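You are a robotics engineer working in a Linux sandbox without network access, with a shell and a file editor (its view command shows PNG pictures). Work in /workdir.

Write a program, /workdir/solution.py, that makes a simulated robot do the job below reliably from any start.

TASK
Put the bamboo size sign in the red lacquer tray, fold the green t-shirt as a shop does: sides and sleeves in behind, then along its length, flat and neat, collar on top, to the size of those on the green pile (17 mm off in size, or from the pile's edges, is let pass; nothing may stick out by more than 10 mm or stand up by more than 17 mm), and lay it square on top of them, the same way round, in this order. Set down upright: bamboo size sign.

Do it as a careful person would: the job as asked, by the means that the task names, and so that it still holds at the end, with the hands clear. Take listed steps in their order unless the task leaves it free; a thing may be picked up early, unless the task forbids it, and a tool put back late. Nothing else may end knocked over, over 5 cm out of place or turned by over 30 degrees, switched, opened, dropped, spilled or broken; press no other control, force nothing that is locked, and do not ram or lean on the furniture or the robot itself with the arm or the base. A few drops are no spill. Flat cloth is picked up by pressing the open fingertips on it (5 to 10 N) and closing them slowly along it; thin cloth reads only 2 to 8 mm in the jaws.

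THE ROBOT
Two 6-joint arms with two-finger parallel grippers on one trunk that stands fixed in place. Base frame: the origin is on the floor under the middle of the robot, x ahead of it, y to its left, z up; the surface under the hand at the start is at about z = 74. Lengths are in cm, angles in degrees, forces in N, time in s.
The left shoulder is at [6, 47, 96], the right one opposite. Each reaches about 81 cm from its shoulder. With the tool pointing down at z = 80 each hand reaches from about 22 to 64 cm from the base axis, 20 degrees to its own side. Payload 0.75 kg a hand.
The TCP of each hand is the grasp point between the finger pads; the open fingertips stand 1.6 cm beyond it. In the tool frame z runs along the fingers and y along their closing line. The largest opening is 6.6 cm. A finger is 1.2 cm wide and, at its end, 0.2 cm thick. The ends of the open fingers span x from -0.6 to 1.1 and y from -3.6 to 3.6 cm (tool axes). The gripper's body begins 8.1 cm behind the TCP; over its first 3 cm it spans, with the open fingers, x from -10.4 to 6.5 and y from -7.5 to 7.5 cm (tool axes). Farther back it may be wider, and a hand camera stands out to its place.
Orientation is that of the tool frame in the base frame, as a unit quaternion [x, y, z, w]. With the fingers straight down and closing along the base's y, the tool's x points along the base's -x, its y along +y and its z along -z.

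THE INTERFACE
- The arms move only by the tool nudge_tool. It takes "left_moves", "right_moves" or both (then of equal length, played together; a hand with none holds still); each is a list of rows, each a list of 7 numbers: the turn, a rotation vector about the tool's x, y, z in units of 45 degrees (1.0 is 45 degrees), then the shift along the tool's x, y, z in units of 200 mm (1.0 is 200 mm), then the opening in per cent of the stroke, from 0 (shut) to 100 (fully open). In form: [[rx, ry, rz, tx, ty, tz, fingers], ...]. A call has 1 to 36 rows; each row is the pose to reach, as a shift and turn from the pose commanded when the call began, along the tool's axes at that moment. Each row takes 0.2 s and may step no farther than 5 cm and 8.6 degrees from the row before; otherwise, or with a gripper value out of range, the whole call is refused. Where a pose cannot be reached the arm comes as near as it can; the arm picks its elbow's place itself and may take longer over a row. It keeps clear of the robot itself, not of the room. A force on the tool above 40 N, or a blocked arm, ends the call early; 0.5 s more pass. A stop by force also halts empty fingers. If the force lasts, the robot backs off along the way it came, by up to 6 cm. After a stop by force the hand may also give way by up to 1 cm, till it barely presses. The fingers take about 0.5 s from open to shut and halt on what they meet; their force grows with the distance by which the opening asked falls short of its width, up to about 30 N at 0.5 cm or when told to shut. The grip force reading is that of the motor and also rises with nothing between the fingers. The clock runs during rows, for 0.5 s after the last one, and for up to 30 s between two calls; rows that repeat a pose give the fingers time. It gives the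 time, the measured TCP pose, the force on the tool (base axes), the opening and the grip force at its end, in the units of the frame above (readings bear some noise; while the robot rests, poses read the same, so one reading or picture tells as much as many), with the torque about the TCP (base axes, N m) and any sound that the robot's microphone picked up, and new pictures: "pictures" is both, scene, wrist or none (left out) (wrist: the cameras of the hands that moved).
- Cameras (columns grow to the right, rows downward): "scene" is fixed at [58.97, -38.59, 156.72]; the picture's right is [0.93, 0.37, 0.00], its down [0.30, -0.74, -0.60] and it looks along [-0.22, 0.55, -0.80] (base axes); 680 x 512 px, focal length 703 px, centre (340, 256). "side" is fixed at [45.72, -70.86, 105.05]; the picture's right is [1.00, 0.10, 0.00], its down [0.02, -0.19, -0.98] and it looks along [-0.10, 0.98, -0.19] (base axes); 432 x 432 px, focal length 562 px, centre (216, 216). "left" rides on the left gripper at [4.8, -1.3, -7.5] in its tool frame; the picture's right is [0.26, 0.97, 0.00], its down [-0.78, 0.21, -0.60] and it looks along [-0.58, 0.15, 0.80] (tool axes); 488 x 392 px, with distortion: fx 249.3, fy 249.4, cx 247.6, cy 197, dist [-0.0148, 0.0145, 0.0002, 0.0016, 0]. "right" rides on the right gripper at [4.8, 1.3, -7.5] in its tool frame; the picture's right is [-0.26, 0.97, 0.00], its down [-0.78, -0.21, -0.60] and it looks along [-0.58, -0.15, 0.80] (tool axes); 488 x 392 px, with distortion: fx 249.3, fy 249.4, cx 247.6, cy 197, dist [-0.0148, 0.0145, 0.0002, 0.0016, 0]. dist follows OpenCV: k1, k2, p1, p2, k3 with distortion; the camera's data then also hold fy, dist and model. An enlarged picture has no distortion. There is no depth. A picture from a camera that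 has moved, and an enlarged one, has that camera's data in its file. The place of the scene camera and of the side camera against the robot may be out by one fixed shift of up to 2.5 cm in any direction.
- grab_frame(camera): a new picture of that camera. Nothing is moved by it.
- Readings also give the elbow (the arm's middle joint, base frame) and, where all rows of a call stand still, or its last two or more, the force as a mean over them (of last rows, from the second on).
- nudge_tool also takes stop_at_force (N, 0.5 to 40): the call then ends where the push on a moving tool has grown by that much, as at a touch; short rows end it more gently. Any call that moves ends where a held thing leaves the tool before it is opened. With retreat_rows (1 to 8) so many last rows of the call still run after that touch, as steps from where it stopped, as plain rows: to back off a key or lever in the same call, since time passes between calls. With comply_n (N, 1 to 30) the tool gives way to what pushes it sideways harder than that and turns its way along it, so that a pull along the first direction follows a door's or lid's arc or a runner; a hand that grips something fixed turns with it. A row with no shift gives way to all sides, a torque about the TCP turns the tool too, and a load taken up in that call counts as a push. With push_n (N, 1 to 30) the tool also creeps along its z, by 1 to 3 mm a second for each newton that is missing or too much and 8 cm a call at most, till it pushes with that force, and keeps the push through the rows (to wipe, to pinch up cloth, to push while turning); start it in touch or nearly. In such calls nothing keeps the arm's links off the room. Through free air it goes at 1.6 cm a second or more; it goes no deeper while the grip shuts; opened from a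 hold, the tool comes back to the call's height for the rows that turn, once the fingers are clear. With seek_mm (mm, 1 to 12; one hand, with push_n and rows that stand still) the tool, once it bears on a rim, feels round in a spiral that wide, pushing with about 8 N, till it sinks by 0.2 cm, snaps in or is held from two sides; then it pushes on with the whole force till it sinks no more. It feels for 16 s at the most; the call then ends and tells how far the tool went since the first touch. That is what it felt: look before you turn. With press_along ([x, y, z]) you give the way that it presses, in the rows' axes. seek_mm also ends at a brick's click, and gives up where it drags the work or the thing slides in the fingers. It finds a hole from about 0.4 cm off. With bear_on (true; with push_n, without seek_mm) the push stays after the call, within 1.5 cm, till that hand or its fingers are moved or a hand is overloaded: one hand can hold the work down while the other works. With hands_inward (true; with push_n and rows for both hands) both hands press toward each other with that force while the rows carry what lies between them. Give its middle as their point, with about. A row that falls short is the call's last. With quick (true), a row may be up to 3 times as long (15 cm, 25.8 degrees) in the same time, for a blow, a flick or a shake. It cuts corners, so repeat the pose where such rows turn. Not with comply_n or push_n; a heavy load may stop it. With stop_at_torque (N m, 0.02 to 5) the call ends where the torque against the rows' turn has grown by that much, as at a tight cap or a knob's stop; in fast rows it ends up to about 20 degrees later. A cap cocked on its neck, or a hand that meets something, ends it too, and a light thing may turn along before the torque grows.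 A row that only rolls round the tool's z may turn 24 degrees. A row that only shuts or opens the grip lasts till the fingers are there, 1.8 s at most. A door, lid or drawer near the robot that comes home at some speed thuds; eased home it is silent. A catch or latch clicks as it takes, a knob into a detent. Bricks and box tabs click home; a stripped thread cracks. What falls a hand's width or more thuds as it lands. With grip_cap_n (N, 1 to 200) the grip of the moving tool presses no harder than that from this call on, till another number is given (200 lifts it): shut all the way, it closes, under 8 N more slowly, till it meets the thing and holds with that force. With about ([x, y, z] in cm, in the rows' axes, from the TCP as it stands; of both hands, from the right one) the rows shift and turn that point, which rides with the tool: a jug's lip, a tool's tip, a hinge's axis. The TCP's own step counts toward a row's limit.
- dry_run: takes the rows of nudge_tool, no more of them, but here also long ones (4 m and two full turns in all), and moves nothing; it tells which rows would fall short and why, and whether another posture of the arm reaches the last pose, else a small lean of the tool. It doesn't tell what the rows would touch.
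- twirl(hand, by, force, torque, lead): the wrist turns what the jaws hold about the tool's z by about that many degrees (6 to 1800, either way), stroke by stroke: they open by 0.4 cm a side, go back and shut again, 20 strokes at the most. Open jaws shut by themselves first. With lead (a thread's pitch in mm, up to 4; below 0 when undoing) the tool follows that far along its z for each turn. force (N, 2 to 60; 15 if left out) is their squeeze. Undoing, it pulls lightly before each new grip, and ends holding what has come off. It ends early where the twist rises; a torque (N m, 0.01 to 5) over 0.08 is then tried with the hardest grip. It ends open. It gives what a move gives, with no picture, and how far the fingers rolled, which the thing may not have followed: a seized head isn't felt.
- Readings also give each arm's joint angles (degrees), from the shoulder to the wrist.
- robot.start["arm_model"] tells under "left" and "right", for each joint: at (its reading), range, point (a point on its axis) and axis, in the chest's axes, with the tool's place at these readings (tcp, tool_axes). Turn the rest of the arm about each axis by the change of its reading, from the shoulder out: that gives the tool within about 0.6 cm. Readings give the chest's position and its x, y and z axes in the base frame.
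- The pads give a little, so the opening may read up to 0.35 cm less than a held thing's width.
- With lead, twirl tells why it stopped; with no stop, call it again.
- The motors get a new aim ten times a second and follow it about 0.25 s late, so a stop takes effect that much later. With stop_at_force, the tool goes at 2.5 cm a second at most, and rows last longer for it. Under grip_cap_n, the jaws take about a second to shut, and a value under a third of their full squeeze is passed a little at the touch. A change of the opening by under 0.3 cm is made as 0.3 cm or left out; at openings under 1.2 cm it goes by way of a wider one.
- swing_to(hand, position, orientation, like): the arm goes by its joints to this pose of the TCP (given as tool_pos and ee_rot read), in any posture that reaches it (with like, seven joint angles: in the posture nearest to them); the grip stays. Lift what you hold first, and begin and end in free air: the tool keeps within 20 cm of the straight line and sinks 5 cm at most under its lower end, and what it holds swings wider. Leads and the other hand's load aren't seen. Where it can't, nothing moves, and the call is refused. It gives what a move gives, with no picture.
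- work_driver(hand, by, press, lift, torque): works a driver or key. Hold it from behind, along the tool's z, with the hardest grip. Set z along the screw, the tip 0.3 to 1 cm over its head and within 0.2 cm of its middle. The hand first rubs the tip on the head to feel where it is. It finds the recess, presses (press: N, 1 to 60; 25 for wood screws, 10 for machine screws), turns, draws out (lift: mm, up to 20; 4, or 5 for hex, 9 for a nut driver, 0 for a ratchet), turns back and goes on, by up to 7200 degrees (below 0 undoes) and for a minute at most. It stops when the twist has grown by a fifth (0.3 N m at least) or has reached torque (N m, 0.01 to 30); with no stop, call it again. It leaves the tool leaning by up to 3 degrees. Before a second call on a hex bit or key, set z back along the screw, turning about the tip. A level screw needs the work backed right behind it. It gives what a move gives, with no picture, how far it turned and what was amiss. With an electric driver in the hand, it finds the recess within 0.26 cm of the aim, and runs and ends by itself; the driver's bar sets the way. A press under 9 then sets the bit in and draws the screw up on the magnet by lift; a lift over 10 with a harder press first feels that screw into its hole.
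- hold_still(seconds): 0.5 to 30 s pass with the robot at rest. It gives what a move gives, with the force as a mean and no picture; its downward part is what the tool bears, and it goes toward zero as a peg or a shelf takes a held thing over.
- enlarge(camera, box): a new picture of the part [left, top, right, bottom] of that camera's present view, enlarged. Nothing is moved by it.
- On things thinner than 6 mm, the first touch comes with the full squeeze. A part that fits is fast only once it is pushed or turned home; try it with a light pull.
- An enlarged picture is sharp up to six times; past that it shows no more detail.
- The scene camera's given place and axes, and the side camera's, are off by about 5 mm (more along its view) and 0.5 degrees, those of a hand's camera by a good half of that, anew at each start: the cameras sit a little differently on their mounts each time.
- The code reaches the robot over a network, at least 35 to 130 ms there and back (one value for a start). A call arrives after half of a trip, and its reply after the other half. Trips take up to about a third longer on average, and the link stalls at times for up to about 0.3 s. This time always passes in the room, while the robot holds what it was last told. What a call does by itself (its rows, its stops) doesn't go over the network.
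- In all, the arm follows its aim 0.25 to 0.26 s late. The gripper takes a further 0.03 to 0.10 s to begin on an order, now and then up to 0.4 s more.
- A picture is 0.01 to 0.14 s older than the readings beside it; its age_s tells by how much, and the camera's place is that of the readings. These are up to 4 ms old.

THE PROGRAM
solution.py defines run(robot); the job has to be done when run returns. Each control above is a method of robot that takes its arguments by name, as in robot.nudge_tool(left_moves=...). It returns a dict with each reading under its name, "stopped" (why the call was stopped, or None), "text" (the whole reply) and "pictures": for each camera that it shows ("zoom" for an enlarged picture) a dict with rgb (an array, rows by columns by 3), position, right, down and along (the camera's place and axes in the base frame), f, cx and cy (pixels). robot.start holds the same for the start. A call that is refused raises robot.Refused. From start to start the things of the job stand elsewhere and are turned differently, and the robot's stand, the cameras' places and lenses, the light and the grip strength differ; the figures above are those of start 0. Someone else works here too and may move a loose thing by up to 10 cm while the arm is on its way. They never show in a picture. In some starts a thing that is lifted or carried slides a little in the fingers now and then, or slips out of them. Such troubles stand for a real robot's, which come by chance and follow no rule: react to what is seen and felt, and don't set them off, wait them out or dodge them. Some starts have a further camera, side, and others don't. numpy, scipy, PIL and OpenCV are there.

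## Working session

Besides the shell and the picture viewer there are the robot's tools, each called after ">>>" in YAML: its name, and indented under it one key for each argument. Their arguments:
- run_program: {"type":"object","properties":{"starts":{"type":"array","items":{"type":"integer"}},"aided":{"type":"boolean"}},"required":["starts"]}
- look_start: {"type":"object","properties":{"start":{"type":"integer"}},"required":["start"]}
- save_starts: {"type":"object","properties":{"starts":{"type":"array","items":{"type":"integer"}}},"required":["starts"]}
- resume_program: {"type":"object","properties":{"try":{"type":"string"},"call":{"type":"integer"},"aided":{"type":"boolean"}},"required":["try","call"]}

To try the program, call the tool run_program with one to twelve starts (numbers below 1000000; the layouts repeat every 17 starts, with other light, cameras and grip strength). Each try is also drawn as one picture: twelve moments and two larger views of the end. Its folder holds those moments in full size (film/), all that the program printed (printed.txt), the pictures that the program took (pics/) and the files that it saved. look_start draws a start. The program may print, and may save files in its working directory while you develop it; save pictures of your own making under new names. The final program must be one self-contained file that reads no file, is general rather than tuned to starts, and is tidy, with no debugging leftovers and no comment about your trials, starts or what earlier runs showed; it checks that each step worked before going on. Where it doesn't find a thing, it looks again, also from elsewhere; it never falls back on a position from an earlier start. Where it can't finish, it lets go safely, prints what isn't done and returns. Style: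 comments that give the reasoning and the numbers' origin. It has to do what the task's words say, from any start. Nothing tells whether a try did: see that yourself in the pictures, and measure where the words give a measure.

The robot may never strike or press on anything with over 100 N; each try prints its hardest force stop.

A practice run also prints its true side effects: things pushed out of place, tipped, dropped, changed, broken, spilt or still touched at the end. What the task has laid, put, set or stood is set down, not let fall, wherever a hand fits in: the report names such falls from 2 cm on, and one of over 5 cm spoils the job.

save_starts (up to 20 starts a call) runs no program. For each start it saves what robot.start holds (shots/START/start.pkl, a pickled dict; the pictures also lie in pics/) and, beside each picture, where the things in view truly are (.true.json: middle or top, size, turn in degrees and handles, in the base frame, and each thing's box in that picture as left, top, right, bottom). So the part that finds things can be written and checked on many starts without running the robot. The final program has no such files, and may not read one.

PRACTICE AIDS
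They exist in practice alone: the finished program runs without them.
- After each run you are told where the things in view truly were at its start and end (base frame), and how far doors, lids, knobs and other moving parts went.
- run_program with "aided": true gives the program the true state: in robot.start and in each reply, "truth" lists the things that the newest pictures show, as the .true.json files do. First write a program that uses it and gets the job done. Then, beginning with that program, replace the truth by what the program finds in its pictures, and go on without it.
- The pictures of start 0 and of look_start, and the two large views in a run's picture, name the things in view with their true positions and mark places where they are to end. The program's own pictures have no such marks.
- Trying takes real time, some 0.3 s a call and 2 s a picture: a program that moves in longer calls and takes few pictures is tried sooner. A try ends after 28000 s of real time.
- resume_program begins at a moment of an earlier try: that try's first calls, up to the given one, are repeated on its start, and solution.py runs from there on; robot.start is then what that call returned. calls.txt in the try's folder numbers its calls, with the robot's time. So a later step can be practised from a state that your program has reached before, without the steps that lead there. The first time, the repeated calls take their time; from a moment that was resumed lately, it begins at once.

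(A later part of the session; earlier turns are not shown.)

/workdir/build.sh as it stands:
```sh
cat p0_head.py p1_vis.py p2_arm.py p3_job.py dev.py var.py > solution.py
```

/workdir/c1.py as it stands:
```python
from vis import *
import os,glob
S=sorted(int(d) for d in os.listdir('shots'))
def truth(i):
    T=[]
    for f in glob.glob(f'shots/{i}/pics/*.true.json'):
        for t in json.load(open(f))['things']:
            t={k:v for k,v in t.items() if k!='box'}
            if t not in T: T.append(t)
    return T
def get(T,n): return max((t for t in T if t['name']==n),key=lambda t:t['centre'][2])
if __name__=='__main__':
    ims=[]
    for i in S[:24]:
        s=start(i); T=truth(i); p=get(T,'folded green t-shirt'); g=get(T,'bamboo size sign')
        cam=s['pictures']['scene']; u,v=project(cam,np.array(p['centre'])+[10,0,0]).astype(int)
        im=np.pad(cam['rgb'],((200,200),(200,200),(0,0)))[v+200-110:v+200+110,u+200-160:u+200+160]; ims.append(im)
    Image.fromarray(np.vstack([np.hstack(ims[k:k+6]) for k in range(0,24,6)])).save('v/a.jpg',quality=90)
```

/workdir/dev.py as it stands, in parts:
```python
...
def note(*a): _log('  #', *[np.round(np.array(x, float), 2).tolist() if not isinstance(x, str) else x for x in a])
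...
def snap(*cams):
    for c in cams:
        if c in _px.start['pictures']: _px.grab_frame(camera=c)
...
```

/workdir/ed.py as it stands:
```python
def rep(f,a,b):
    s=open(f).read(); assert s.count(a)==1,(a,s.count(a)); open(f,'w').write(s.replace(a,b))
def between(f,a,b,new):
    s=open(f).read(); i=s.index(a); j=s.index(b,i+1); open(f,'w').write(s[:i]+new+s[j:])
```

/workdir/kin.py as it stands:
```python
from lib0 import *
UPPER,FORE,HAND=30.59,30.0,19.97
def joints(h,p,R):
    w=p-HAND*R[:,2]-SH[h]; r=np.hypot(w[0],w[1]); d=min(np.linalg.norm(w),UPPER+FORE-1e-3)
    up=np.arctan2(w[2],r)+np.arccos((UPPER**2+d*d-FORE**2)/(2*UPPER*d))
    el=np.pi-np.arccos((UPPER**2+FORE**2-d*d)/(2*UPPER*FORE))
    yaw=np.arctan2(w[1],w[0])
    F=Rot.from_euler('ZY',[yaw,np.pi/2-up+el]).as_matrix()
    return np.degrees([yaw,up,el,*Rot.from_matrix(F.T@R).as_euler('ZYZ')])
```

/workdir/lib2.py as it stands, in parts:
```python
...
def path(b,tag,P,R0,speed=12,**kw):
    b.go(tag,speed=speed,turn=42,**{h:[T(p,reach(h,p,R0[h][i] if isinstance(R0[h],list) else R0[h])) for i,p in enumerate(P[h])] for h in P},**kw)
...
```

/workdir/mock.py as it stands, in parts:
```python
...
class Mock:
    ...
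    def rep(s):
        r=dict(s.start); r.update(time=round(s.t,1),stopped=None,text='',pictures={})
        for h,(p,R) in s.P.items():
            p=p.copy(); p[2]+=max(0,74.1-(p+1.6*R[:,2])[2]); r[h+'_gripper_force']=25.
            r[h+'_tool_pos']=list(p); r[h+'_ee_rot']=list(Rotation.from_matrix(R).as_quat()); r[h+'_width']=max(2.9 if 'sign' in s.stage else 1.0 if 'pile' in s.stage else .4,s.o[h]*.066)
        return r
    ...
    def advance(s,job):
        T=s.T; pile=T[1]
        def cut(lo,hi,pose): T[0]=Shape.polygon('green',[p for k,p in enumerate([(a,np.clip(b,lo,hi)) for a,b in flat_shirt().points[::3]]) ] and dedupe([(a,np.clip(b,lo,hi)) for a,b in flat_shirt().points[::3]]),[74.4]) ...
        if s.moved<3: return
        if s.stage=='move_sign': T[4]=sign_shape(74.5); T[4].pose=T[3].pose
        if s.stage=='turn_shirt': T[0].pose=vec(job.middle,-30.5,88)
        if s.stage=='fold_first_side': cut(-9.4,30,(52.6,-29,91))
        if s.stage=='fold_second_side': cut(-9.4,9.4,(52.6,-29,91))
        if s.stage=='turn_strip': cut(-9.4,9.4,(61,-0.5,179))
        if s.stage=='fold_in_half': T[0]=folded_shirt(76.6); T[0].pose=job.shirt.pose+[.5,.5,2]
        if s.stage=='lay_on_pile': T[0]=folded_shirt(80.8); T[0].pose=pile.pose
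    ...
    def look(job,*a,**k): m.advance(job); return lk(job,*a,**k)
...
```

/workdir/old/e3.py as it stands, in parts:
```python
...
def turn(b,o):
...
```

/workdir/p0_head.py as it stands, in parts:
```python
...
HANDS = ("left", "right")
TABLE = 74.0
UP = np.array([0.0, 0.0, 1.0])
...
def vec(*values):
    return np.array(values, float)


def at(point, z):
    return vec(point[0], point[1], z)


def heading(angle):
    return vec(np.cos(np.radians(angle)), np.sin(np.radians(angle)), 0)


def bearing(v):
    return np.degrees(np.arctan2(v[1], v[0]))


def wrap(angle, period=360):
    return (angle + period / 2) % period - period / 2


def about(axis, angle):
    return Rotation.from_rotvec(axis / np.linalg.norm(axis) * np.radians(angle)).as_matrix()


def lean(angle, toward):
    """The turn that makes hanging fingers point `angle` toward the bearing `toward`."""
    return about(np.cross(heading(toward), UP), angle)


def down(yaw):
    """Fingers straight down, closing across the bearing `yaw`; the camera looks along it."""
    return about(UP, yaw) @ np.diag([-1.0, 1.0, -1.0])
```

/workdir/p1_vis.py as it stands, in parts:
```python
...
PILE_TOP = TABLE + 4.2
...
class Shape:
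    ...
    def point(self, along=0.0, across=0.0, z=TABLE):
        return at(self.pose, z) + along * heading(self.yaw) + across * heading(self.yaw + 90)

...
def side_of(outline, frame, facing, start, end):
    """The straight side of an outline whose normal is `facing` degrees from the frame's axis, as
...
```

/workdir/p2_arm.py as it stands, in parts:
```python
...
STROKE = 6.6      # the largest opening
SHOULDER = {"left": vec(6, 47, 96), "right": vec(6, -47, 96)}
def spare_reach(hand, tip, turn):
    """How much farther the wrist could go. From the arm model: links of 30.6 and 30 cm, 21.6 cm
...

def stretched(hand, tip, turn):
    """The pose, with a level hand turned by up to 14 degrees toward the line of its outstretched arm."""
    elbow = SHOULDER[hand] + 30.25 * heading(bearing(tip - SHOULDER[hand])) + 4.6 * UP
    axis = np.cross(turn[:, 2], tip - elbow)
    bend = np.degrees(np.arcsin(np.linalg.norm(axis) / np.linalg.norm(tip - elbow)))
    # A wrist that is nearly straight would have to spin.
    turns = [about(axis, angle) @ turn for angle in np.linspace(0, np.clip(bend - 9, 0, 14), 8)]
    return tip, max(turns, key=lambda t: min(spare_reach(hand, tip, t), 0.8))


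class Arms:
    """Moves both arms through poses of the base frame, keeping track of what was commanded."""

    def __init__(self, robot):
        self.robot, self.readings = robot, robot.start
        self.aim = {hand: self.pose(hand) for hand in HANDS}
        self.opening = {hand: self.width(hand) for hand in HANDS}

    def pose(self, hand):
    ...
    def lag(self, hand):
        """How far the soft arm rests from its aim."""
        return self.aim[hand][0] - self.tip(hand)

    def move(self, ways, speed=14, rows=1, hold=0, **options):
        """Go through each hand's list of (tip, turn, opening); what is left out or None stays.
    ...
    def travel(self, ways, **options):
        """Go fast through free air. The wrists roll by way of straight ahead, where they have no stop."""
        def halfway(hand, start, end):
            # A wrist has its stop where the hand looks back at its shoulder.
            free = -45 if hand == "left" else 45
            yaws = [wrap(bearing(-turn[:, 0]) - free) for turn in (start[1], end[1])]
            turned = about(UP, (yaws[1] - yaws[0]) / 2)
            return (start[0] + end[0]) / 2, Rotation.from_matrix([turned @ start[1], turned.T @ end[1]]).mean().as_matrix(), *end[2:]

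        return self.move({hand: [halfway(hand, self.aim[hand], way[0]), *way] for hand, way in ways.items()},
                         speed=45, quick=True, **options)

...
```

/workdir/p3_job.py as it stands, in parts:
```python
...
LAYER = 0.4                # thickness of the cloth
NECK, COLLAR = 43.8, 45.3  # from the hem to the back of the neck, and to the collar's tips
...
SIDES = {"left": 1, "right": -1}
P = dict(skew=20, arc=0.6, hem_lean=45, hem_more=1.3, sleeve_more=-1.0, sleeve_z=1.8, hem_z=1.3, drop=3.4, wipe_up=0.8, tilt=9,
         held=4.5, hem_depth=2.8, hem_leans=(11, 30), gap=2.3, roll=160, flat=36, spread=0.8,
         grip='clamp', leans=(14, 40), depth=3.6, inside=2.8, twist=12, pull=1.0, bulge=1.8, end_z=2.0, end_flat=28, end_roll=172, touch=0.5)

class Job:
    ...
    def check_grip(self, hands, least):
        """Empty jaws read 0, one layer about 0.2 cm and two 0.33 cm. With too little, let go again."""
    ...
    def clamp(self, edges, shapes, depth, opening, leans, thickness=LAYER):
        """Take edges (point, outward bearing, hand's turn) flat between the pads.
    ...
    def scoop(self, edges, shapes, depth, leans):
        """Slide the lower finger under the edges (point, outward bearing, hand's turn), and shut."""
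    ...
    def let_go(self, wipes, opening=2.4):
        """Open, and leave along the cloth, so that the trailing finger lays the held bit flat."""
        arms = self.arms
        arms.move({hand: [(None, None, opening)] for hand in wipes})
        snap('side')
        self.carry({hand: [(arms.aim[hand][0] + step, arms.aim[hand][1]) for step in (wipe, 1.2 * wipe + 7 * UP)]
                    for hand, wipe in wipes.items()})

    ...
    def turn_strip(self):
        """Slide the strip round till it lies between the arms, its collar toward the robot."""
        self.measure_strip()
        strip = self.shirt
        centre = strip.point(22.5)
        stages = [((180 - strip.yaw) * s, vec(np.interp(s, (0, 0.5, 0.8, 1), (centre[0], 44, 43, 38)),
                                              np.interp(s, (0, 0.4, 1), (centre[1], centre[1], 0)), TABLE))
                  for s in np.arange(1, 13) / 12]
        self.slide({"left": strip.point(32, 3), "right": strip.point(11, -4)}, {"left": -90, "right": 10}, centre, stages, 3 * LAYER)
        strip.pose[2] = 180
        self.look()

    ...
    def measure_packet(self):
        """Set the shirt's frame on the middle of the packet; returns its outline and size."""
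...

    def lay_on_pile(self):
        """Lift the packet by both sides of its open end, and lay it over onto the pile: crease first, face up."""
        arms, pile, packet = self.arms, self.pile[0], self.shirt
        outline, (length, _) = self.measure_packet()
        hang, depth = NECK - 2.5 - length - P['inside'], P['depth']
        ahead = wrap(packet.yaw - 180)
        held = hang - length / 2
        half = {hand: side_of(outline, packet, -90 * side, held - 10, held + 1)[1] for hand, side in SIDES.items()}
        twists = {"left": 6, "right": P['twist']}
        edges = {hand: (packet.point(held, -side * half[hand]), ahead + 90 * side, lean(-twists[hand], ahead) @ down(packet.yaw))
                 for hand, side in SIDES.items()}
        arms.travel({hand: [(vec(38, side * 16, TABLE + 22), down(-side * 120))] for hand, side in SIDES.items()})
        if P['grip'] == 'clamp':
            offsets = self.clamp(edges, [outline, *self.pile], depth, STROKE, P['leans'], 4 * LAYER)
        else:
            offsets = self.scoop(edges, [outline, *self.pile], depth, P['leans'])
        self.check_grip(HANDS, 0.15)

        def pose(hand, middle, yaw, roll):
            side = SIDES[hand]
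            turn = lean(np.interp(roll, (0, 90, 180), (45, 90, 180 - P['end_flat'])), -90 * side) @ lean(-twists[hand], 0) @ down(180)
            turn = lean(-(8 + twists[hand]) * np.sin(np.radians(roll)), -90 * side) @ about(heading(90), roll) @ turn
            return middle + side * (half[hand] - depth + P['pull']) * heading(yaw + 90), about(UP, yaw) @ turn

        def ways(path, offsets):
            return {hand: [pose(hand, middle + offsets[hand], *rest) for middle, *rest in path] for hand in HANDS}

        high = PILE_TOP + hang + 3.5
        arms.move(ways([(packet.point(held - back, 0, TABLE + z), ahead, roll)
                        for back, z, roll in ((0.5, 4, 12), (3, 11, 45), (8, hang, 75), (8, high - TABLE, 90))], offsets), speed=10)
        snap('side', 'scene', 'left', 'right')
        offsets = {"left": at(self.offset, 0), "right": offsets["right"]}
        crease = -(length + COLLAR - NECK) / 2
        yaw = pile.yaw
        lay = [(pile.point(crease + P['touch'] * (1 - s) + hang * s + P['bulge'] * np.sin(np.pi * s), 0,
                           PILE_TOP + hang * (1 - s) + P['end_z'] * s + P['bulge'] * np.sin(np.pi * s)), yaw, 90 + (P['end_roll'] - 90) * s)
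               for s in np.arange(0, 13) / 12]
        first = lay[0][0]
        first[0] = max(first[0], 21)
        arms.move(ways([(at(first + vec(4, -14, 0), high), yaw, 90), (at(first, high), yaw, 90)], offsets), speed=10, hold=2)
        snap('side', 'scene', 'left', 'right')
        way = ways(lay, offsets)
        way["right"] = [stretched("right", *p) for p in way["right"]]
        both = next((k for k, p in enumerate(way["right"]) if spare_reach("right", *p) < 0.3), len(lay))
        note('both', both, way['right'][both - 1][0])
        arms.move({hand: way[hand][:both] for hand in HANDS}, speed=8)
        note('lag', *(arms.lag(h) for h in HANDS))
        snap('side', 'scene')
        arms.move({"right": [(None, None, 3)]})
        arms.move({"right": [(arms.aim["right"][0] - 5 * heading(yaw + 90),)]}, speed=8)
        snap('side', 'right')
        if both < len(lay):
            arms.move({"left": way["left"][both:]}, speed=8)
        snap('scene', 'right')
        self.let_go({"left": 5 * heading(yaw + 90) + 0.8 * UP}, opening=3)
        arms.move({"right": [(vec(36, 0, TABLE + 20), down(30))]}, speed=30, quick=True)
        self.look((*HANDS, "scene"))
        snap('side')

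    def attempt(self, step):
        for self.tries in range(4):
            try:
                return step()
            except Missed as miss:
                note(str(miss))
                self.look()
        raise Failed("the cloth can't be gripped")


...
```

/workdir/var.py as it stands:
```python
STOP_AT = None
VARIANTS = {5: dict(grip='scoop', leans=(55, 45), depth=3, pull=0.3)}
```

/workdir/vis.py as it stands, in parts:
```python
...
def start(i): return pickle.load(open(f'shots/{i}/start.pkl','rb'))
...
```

```bash
cd /workdir && cat > /tmp/j.py <<'EOF'
import sys; sys.path.insert(0,'/workdir')
from c2 import *
import kin
for x in (31.5,33.5):
 for tilt in (9,0):
  for flat in (36,42,48):
    o=[]
    for roll in (145,150,155,160,165):
        t=about(heading(90),-roll)@lean(np.interp(roll,(0,90,180),(36,90,180-flat)),-90)@lean(tilt,0)@down(0)
        t=lean(-15*np.sin(np.radians(roll)),-90)@t
        j=kin.joints('left',vec(x,8,77.4)-1.6*t[:,2],t); o.append(round(j[5]%360))
    print(x,tilt,flat,o,t[:,2].round(2))
EOF
python3 /tmp/j.py
```

```text
31.5 9 36 [187, 188, 189, 190, 191] [-0.33 -0.65 -0.68]
31.5 9 42 [192, 193, 195, 197, 199] [-0.32 -0.72 -0.62]
31.5 9 48 [197, 199, 202, 204, 208] [-0.3  -0.77 -0.56]
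31.5 0 36 [188, 190, 191, 193, 195] [-0.18 -0.66 -0.73]
31.5 0 42 [194, 196, 199, 202, 205] [-0.17 -0.72 -0.67]
31.5 0 48 [199, 203, 206, 210, 215] [-0.15 -0.78 -0.61]
33.5 9 36 [184, 185, 186, 188, 189] [-0.33 -0.65 -0.68]
33.5 9 42 [189, 191, 193, 195, 197] [-0.32 -0.72 -0.62]
33.5 9 48 [194, 196, 199, 202, 205] [-0.3  -0.77 -0.56]
33.5 0 36 [185, 187, 189, 191, 192] [-0.18 -0.66 -0.73]
33.5 0 42 [191, 193, 196, 199, 202] [-0.17 -0.72 -0.67]
33.5 0 48 [196, 200, 203, 207, 212] [-0.15 -0.78 -0.61]
```

```bash
cd /workdir && cat > /tmp/j.py <<'EOF'
import sys; sys.path.insert(0,'/workdir')
from c2 import *
import kin
for x in (32.5,35.5):
 for tw in (0,8,14):
  for flat in (20,26,32):
    o=[]
    for dx,z,roll in ((10,16.5,110),(4.2,11.5,135),(1.3,6.5,152),(0,3.4,160)):
        t=about(heading(90),-roll)@lean(np.interp(roll,(0,90,180),(36,90,180-flat)),-90)@lean(9,0)@down(0)
        t=about(UP,tw*roll/160)@lean(-15*np.sin(np.radians(roll)),-90)@t
        j=kin.joints('left',vec(x+dx,8,74+z)-1.6*t[:,2],t); o.append(round(j[5]%360))
    j=kin.joints('left',vec(x,12.3,82)-1.6*t[:,2],t); o.append(round(j[5]%360))
    print(x,tw,flat,o,t[:,2].round(2),t[:,1].round(2))
EOF
python3 /tmp/j.py
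```

```text
32.5 0 20 [146, 160, 167, 170, 170] [-0.42 -0.51 -0.75] [ 0.2  -0.86  0.47]
32.5 0 26 [147, 163, 172, 177, 176] [-0.4  -0.58 -0.71] [ 0.22 -0.81  0.54]
32.5 0 32 [148, 166, 178, 184, 183] [-0.39 -0.64 -0.66] [ 0.24 -0.76  0.6 ]
32.5 8 20 [149, 161, 167, 169, 168] [-0.35 -0.56 -0.75] [ 0.32 -0.82  0.47]
32.5 8 26 [150, 165, 173, 177, 175] [-0.32 -0.63 -0.71] [ 0.33 -0.78  0.54]
32.5 8 32 [152, 168, 179, 185, 183] [-0.29 -0.69 -0.66] [ 0.35 -0.72  0.6 ]
32.5 14 20 [151, 163, 167, 168, 167] [-0.29 -0.6  -0.75] [ 0.4  -0.79  0.47]
32.5 14 26 [153, 167, 174, 177, 175] [-0.25 -0.66 -0.71] [ 0.41 -0.74  0.54]
32.5 14 32 [154, 171, 181, 187, 183] [-0.22 -0.71 -0.66] [ 0.42 -0.68  0.6 ]
35.5 0 20 [141, 156, 165, 168, 169] [-0.42 -0.51 -0.75] [ 0.2  -0.86  0.47]
35.5 0 26 [143, 159, 170, 174, 174] [-0.4  -0.58 -0.71] [ 0.22 -0.81  0.54]
35.5 0 32 [144, 162, 175, 181, 180] [-0.39 -0.64 -0.66] [ 0.24 -0.76  0.6 ]
35.5 8 20 [144, 158, 164, 166, 166] [-0.35 -0.56 -0.75] [ 0.32 -0.82  0.47]
35.5 8 26 [146, 161, 170, 174, 173] [-0.32 -0.63 -0.71] [ 0.33 -0.78  0.54]
35.5 8 32 [147, 165, 176, 181, 180] [-0.29 -0.69 -0.66] [ 0.35 -0.72  0.6 ]
35.5 14 20 [147, 159, 164, 165, 165] [-0.29 -0.6  -0.75] [ 0.4  -0.79  0.47]
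35.5 14 26 [148, 163, 170, 174, 172] [-0.25 -0.66 -0.71] [ 0.41 -0.74  0.54]
35.5 14 32 [150, 167, 177, 183, 180] [-0.22 -0.71 -0.66] [ 0.42 -0.68  0.6 ]
```

```bash
cd /workdir && cat > /tmp/e.py <<'EOF'
import sys; sys.path.insert(0,'/workdir')
from ed import *
f='p3_job.py'
rep(f,"roll=160, flat=36","roll=168, flat=21")
rep(f,"end_flat=28, end_roll=172","end_flat=45, end_roll=172")
rep(f,"strip.point(32, 3), \"right\": strip.point(11, -4)}","strip.point(33.5, 2), \"right\": strip.point(9.5, -3)}")
rep(f,"(centre[1], centre[1], 0)), TABLE))","(centre[1], centre[1], -2)), TABLE))")
rep(f,"lean(-twists[hand], ahead) @ down(packet.yaw))","lean(-twists[hand], ahead) @ down(ahead))")
rep(f,"        arms.travel({hand: [(vec(38, side * 16, TABLE + 22), down(-side * 120))] for hand, side in SIDES.items()})\n","")
rep(f,"(45, 90, 180 - P['end_flat'])), -90 * side) @ lean(-twists[hand], 0) @ down(180)","(45, 90, 180 - (P['end_flat'] if hand == 'left' else 58))), -90 * side) @ lean(-twists[hand], 0) @ down(0)")
rep(f,'twists = {"left": 6,','twists = {"left": 0,')
f='p2_arm.py'
rep(f,'''            # A wrist has its stop where the hand looks back at its shoulder.
            free = -45 if hand == "left" else 45
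            yaws = [wrap(bearing(-turn[:, 0]) - free) for turn in (start[1], end[1])]''','''            yaws = [bearing(-turn[:, 0]) for turn in (start[1], end[1])]''')
rep(f,"def halfway(hand, start, end):","def halfway(start, end):")
rep(f,"[halfway(hand, self.aim[hand], way[0])","[halfway(self.aim[hand], way[0])")
rep('mock.py',"(61,-0.5,179)","(60.5,-2,179)")
EOF
python3 /tmp/e.py && sh build.sh && python3 mock.py q 0 5 8 10 && J=lay_on_piler python3 mock.py q 0 | awk 'NR%2==0' | cut -c1-100 | tail -48
```

```text
0 sim time 139 {'move_sign l wall': 1.3, 'fold_second_side l platform': 0.3, 'fold_in_half l j6': 1.4, 'fold_in_half r j6': 0.8, 'lay_on_pile l jump': 1.6, 'lay_on_pile l j6': -28.2, 'lay_on_pile l table': 1.5, 'lay_on_pile l pile': 1.6, 'lay_on_pile r jump': -10.1, 'lay_on_pile r j4': -46.2, 'lay_on_pile r j6': -2.7, 'lay_on_pile r sing': 0.9, 'lay_on_pile r table': 0.9}
5 sim time 140 {'fold_second_side l platform': 0.3, 'fold_in_half l j6': 1.4, 'fold_in_half r j6': 0.8, 'lay_on_pile l jump': 1.5, 'lay_on_pile l j6': -28.1, 'lay_on_pile l table': -0.7, 'lay_on_pile l pile': -0.0, 'lay_on_pile r jump': -8.3, 'lay_on_pile r j4': -46.2, 'lay_on_pile r j6': -0.8, 'lay_on_pile r sing': 1.1, 'lay_on_pile r reach': 1.7, 'lay_on_pile r table': -1.1}
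8 sim time 140 {'turn_shirt l platform': -0.9, 'turn_shirt r platform': 1.3, 'fold_second_side l platform': 0.3, 'fold_second_side r wall': 1.4, 'turn_strip r wall': 1.2, 'fold_in_half l j6': 1.4, 'fold_in_half r j6': 0.8, 'lay_on_pile l table': 1.5, 'lay_on_pile r jump': -6.8, 'lay_on_pile r j4': -91.2, 'lay_on_pile r j6': -16.7, 'lay_on_pile r j5': -2.0, 'lay_on_pile r sing': 0.3, 'lay_on_pile r table': 0.9, 'lay_on_pile r platform': 1.4}
10 sim time 138 {'fold_second_side l platform': 0.3, 'fold_in_half l j6': 1.2, 'fold_in_half r j6': 0.8, 'lay_on_pile l jump': 1.8, 'lay_on_pile l j6': -28.2, 'lay_on_pile l table': 1.5, 'lay_on_pile l pile': -0.4, 'lay_on_pile r jump': -3.8, 'lay_on_pile r j4': -46.3, 'lay_on_pile r table': 0.9}
[46. 43. 85. 25. 49. 26.] [ 32.6 -10.2  76.1] [-0.21  0.23 -0.95]
[46. 43. 85. 25. 49. 26.] [ 32.6 -10.2  76.1] [-0.21  0.23 -0.95]
[46. 43. 85. 25. 49. 26.] [ 32.6 -10.2  76.1] [-0.21  0.23 -0.95]
[45. 40. 88. 32. 43. 18.] [32.1 -9.4 73.7] [-0.21  0.3  -0.93]
[44. 40. 91. 47. 40.  3.] [32.  -8.2 73.6] [-0.22  0.44 -0.87]
[ 42.  38.  93.  64.  39. -16.] [32.  -7.2 73.2] [-0.22  0.57 -0.79]
[ 40.  38.  95.  71.  41. -25.] [32.2 -7.4 73.7] [-0.22  0.62 -0.75]
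[ 37.  39.  93.  71.  51. -20.] [32.6 -7.6 76.6] [-0.31  0.68 -0.66]
[ 34.  39.  90.  71.  60. -13.] [33.3 -7.6 79.4] [-0.38  0.74 -0.56]
[31. 38. 88. 74. 68. -2.] [34.3 -7.6 82.2] [-0.42  0.79 -0.45]
[29. 38. 86. 78. 74.  8.] [35.3 -7.6 85. ] [-0.43  0.84 -0.33]
[27. 40. 87. 84. 75. 18.] [37.3 -7.6 87.7] [-0.35  0.9  -0.25]
[26. 42. 89. 91. 74. 28.] [39.3 -7.5 90.5] [-0.25  0.95 -0.19]
[26. 47. 92. 96. 72. 36.] [40.3 -7.5 93.8] [-0.15  0.98 -0.15]
[ 27.  54.  96. 100.  67.  45.] [40.3 -7.5 97.6] [-0.07  0.99 -0.14]
[ 30.  58.  98. 103.  63.  49.] [39.2 -6.  99.6] [-0.02  0.99 -0.14]
[ 36.  58.  99. 107.  59.  47.] [37.1 -3.  99.6] [-0.03  0.99 -0.14]
[ 41.  58.  98. 111.  56.  46.] [34.9 -0.1 99.6] [-0.03  0.99 -0.14]
[ 46.  57.  97. 115.  52.  45.] [32.8  2.9 99.6] [-0.04  0.99 -0.14]
[ 51.  56.  94. 118.  48.  44.] [30.6  5.9 99.6] [-0.04  0.99 -0.14]
[ 56.  54.  91. 122.  45.  43.] [28.5  8.8 99.6] [-0.05  0.99 -0.14]
[ 60.  51.  86. 124.  41.  43.] [26.9 12.1 99.6] [-0.05  0.99 -0.14]
[ 63.  47.  79. 124.  37.  45.] [25.9 15.6 99.6] [-0.05  0.99 -0.14]
[ 66.  43.  71. 123.  32.  48.] [24.9 19.1 99.6] [-0.05  0.99 -0.14]
[ 68.  37.  61. 119.  28.  54.] [23.9 22.6 99.6] [-0.05  0.99 -0.14]
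[ 70.  34.  55. 116.  26.  58.] [23.4 24.3 99.6] [-0.05  0.99 -0.14]
[ 70.  33.  56. 119.  27.  55.] [23.4 24.3 98.4] [-0.05  0.99 -0.14]
[ 70.  31.  56. 124.  28.  50.] [23.4 24.3 96.1] [-0.05  0.99 -0.14]
[ 69.  30.  55. 129.  26.  51.] [25.3 24.4 95.2] [ 0.01  0.99 -0.14]
[ 69.  28.  54. 134.  23.  52.] [27.2 24.5 94.3] [ 0.08  0.99 -0.15]
[ 68.  27.  52. 138.  20.  55.] [29.  24.6 93.4] [ 0.14  0.98 -0.17]
[ 68.  25.  50. 142.  17.  58.] [30.8 24.7 92.3] [ 0.19  0.96 -0.19]
[ 68.  23.  47. 143.  14.  63.] [32.4 24.8 91.2] [ 0.24  0.95 -0.22]
[ 67.  21.  43. 141.  10.  71.] [33.9 24.9 89.9] [ 0.27  0.93 -0.25]
[ 66.  18.  39. 129.   7.  90.] [35.3 25.  88.6] [ 0.3   0.91 -0.29]
[ 66.  15.  34.  89.   5. 136.] [36.5 25.  87. ] [ 0.31  0.89 -0.33]
[ 65.  11.  28.  45.   7. 186.] [37.7 25.1 85.4] [ 0.31  0.88 -0.37]
[ 64.  15.  35.  78.   6. 153.] [37.8 23.8 85.4] [ 0.31  0.88 -0.37]
[ 63.  21.  47. 124.   8. 106.] [37.9 21.3 85.4] [ 0.31  0.88 -0.37]
[ 66.  29.  60. 229.  10.  21.] [37.7 17.6 86.5] [ 0.49  0.77 -0.41]
[ 71.  35.  59. 301.  34. -12.] [37.2 12.6 88.7] [ 0.66  0.45 -0.59]
[ 70.  34.  43. 328.  64.  -4.] [36.7  7.5 90.8] [ 0.55  0.14 -0.82]
[ 63.  31.  27. 349.  90.  15.] [36.2  2.5 92.9] [ 0.21 -0.02 -0.98]
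[ 53.  46.  45. 360.  91.  15.] [36.7 -6.2 97.3] [-0. -0. -1.]
[ 42.  65.  62. 360.  94. -12.] [ 38.  -18.5 104. ] [-0. -0. -1.]
[ 26.  75.  62. 360. 103. -44.] [ 39.3 -30.8 110.7] [-0. -0. -1.]
[ 16.  77.  58. 360. 109. -62.] [ 40. -37. 114.] [-0. -0. -1.]
0 sim time 139 {'move_sign l wall': 1.3, 'fold_second_side l platform': 0.3, 'fold_in_half l j6': 1.
```

```bash
cd /workdir && cat > /tmp/e.py <<'EOF'
import sys; sys.path.insert(0,'/workdir')
from ed import *
between('p2_arm.py',"def stretched","class Arms","")
f='p3_job.py'
rep(f," twist=12,","")
rep(f,"leans=(14, 40)","leans=(14, 36)")
between(f,"    def lay_on_pile","    def attempt",'''    def lay_on_pile(self):
        """Lift the packet by both sides of its open end, and lay it over onto the pile: crease first, face up."""
        arms, pile, packet = self.arms, self.pile[0], self.shirt
        outline, (length, _) = self.measure_packet()
        hang, depth = NECK - 2.5 - length - P['inside'], P['depth']
        ahead = wrap(packet.yaw - 180)
        held = hang - length / 2
        half = {hand: side_of(outline, packet, -90 * side, held - 10, held + 1)[1] for hand, side in SIDES.items()}
        edges = {hand: (packet.point(held, -side * half[hand]), ahead + 90 * side, down(ahead)) for hand, side in SIDES.items()}
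        if P['grip'] == 'clamp':
            offsets = self.clamp(edges, [outline, *self.pile], depth, STROKE, P['leans'], 4 * LAYER)
        else:
            offsets = self.scoop(edges, [outline, *self.pile], depth, P['leans'])
        self.check_grip(HANDS, 0.15)

        def pose(hand, middle, yaw, roll, angle):
            side = SIDES[hand]
            tip = middle + offsets[hand] + side * (half[hand] - depth + P['pull']) * heading(yaw + 90)
            inward = yaw - 90 * side
            if hand == "right" and roll > 90:
                # To reach the pile, the hand is nearly in line with the arm; quite straight, the wrist would spin.
                inward, angle = bearing(tip - SHOULDER[hand]) + 11, max(angle, 70)
            return tip, lean(angle, inward) @ down(inward + side * (90 + roll))

        def ways(path):
            return {hand: [pose(hand, *stage) for stage in path] for hand in HANDS}

        high = PILE_TOP + hang + 3.5
        arms.move(ways([(packet.point(held - back, 0, TABLE + z), ahead, roll, angle) for back, z, roll, angle in
                        ((0.5, 4, 10, 52), (3, 11, 45, 75), (8, hang, 75, 82), (8, high - TABLE, 90, 82))]), speed=10)
        snap('side', 'scene', 'left', 'right')
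        offsets["left"] = at(self.offset, 0)
        crease = -(length + COLLAR - NECK) / 2
        yaw = pile.yaw
        lay = [(pile.point(crease + P['touch'] * (1 - s) + hang * s + P['bulge'] * np.sin(np.pi * s), 0,
                           PILE_TOP + hang * (1 - s) + P['end_z'] * s + P['bulge'] * np.sin(np.pi * s)),
                yaw, 90 + (P['end_roll'] - 90) * s, np.interp(s, (0, 0.7, 1), (82, 72, P['end_flat'])))
               for s in np.arange(0, 17) / 16]
        first = lay[0][0]
        first[0] = max(first[0], 21)
        arms.move(ways([(at(first + vec(4, -14, 0), high), yaw, 90, 82), (at(first, high), yaw, 90, 82)]), speed=10, hold=2)
        snap('side', 'scene', 'left', 'right')
        way = ways(lay)
        both = next((k for k, p in enumerate(way["right"]) if spare_reach("right", *p) < 0.3), len(lay))
        note('both', both, way['right'][both - 1][0])
        arms.move({hand: way[hand][:both] for hand in HANDS}, speed=8)
        note('lag', *(arms.lag(h) for h in HANDS))
        snap('side', 'scene')
        arms.move({"right": [(None, None, 3)]})
        arms.move({"right": [(arms.aim["right"][0] - 5 * heading(yaw + 90),)]}, speed=8)
        snap('side', 'right')
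        if both < len(lay):
            arms.move({"left": way["left"][both:]}, speed=8)
        snap('scene', 'right')
        self.let_go({"left": 5 * heading(yaw + 90) + 0.8 * UP}, opening=3)
        arms.move({"left": [(pile.point(5, 10, TABLE + 22), down(100))], "right": [(vec(30, 5, TABLE + 22), lean(35, 80) @ down(-70))]}, speed=30, quick=True)
        self.look((*HANDS, "scene"))
        snap('side')

''')
open('var.py','w').write('''STOP_AT = None
VARIANTS = {5: dict(grip='scoop', leans=(52, 40), depth=3, pull=0.3), 51: dict(grip='scoop', leans=(52, 40), depth=3.5, pull=0.6),
 6: dict(depth=4.4), 18: dict(depth=3.0, pull=0.6), 19: dict(leans=(20, 42), bulge=0.8), 39: dict(bulge=2.8), 44: dict(inside=4), 56: dict(leans=(8, 20)), 68: dict(pull=1.6, touch=-1)}
''')
EOF
python3 /tmp/e.py && sh build.sh && python3 mock.py q 0 5 6 8 10 12 && python3 mock.py v 0 5 12 | grep both;  J=lay_on_piler python3 mock.py q 0 | awk 'NR%2==0' | cut -c1-100 | tail -24
```

```text
0 sim time 138 {'move_sign l wall': 1.3, 'fold_second_side l platform': 0.3, 'fold_in_half l j6': 1.4, 'fold_in_half r j6': 0.8, 'lay_on_pile l pile': 1.4}
5 sim time 139 {'fold_second_side l platform': 0.3, 'fold_in_half l j6': 1.4, 'fold_in_half r j6': 0.8, 'lay_on_pile l table': -0.1, 'lay_on_pile l pile': 0.2, 'lay_on_pile r reach': 1.8, 'lay_on_pile r table': -0.1}
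6 sim time 137 {'fold_second_side l platform': 0.3, 'fold_in_half l j6': 1.2, 'fold_in_half r j6': 0.8}
8 sim time 137 {'turn_shirt l platform': -0.9, 'turn_shirt r platform': 1.3, 'fold_second_side l platform': 0.3, 'fold_second_side r wall': 1.4, 'turn_strip r wall': 1.2, 'fold_in_half l j6': 1.4, 'fold_in_half r j6': 0.8, 'lay_on_pile l pile': 1.7}
10 sim time 137 {'fold_second_side l platform': 0.3, 'fold_in_half l j6': 1.2, 'fold_in_half r j6': 0.8, 'lay_on_pile l pile': 0.4, 'lay_on_pile r reach': 1.6}
12 sim time 137 {'fold_second_side l platform': 0.3, 'fold_in_half l j6': 1.3, 'fold_in_half r j6': 0.8, 'lay_on_pile l pile': 1.3}
  # both 12.0 [36.84, 25.04, 86.66]
  # both 11.0 [35.66, 26.37, 87.85]
  # both 11.0 [40.68, 23.72, 87.83]
[ 61.  49.  83. 124.  39.  44.] [26.4 13.8 99.6] [-0.05  0.99 -0.14]
[ 64.  45.  75. 124.  35.  47.] [25.4 17.3 99.6] [-0.05  0.99 -0.14]
[ 67.  40.  66. 121.  30.  51.] [24.4 20.8 99.6] [-0.05  0.99 -0.14]
[ 70.  34.  55. 116.  26.  58.] [23.4 24.3 99.6] [-0.05  0.99 -0.14]
[ 70.  34.  55. 116.  26.  58.] [23.4 24.3 99.6] [-0.05  0.99 -0.14]
[ 70.  32.  56. 121.  27.  52.] [23.4 24.3 97.2] [-0.05  0.99 -0.14]
[ 70.  31.  57. 130.  25.  47.] [24.1 24.4 95.7] [ 0.01  0.99 -0.15]
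[ 70.  30.  55. 134.  21.  51.] [26.3 24.5 94.8] [ 0.08  0.98 -0.17]
[ 68.  27.  51. 128.  19.  68.] [29.  24.6 93.4] [ 0.12  0.97 -0.2 ]
[ 66.  24.  46. 120.  17.  86.] [31.6 24.8 91.8] [ 0.15  0.96 -0.23]
[ 65.  20.  41. 110.  15. 106.] [33.9 24.9 89.9] [ 0.17  0.95 -0.26]
[ 64.  15.  34.  97.  14. 129.] [35.9 25.  87.8] [ 0.19  0.94 -0.29]
[ 63.  13.  31.  90.  14. 142.] [36.8 25.  86.7] [ 0.2   0.93 -0.31]
[ 62.  19.  44. 112.  17. 119.] [37.  22.5 86.7] [ 0.2   0.93 -0.31]
[ 60.  24.  53. 123.  20. 106.] [37.1 20.  86.7] [ 0.2   0.93 -0.31]
[ 57.  39.  65.  72.  26. 120.] [34.3 14.  90.4] [ 0.05  0.85 -0.53]
[ 59.  51.  71.  32.  36. 125.] [31.4  8.  94.1] [ 0.04  0.67 -0.74]
[ 55.  60.  73.  23.  53. 100.] [31.   0.8 97.8] [-0.01  0.53 -0.85]
[45. 62. 66. 24. 79. 67.] [ 33.   -7.6 101.4] [-0.19  0.37 -0.91]
[ 39.  61.  56.  16. 102.  37.] [ 35. -16. 105.] [-0.27  0.14 -0.95]
[ 32.  67.  57.   8. 108.  -0.] [ 37.  -24.4 108.6] [-0.19  0.04 -0.98]
[ 23.  74.  58.   1. 110. -40.] [ 39.  -32.8 112.2] [-0.07 -0.   -1.  ]
[ 16.  77.  58.   0. 109. -62.] [ 40. -37. 114.] [-0. -0. -1.]
0 sim time 138 {'move_sign l wall': 1.3, 'fold_second_side l platform': 0.3, 'fold_in_half l j6': 1.
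```

```bash
cd /workdir && sed -i 's/leans=(52, 40)/leans=(49, 38)/g' var.py && sh build.sh && python3 mock.py q 5
```

```text
5 sim time 139 {'fold_second_side l platform': 0.3, 'fold_in_half l j6': 1.4, 'fold_in_half r j6': 0.8, 'lay_on_pile l table': 0.6, 'lay_on_pile l pile': 0.6, 'lay_on_pile r reach': 1.8, 'lay_on_pile r table': 0.6}
```

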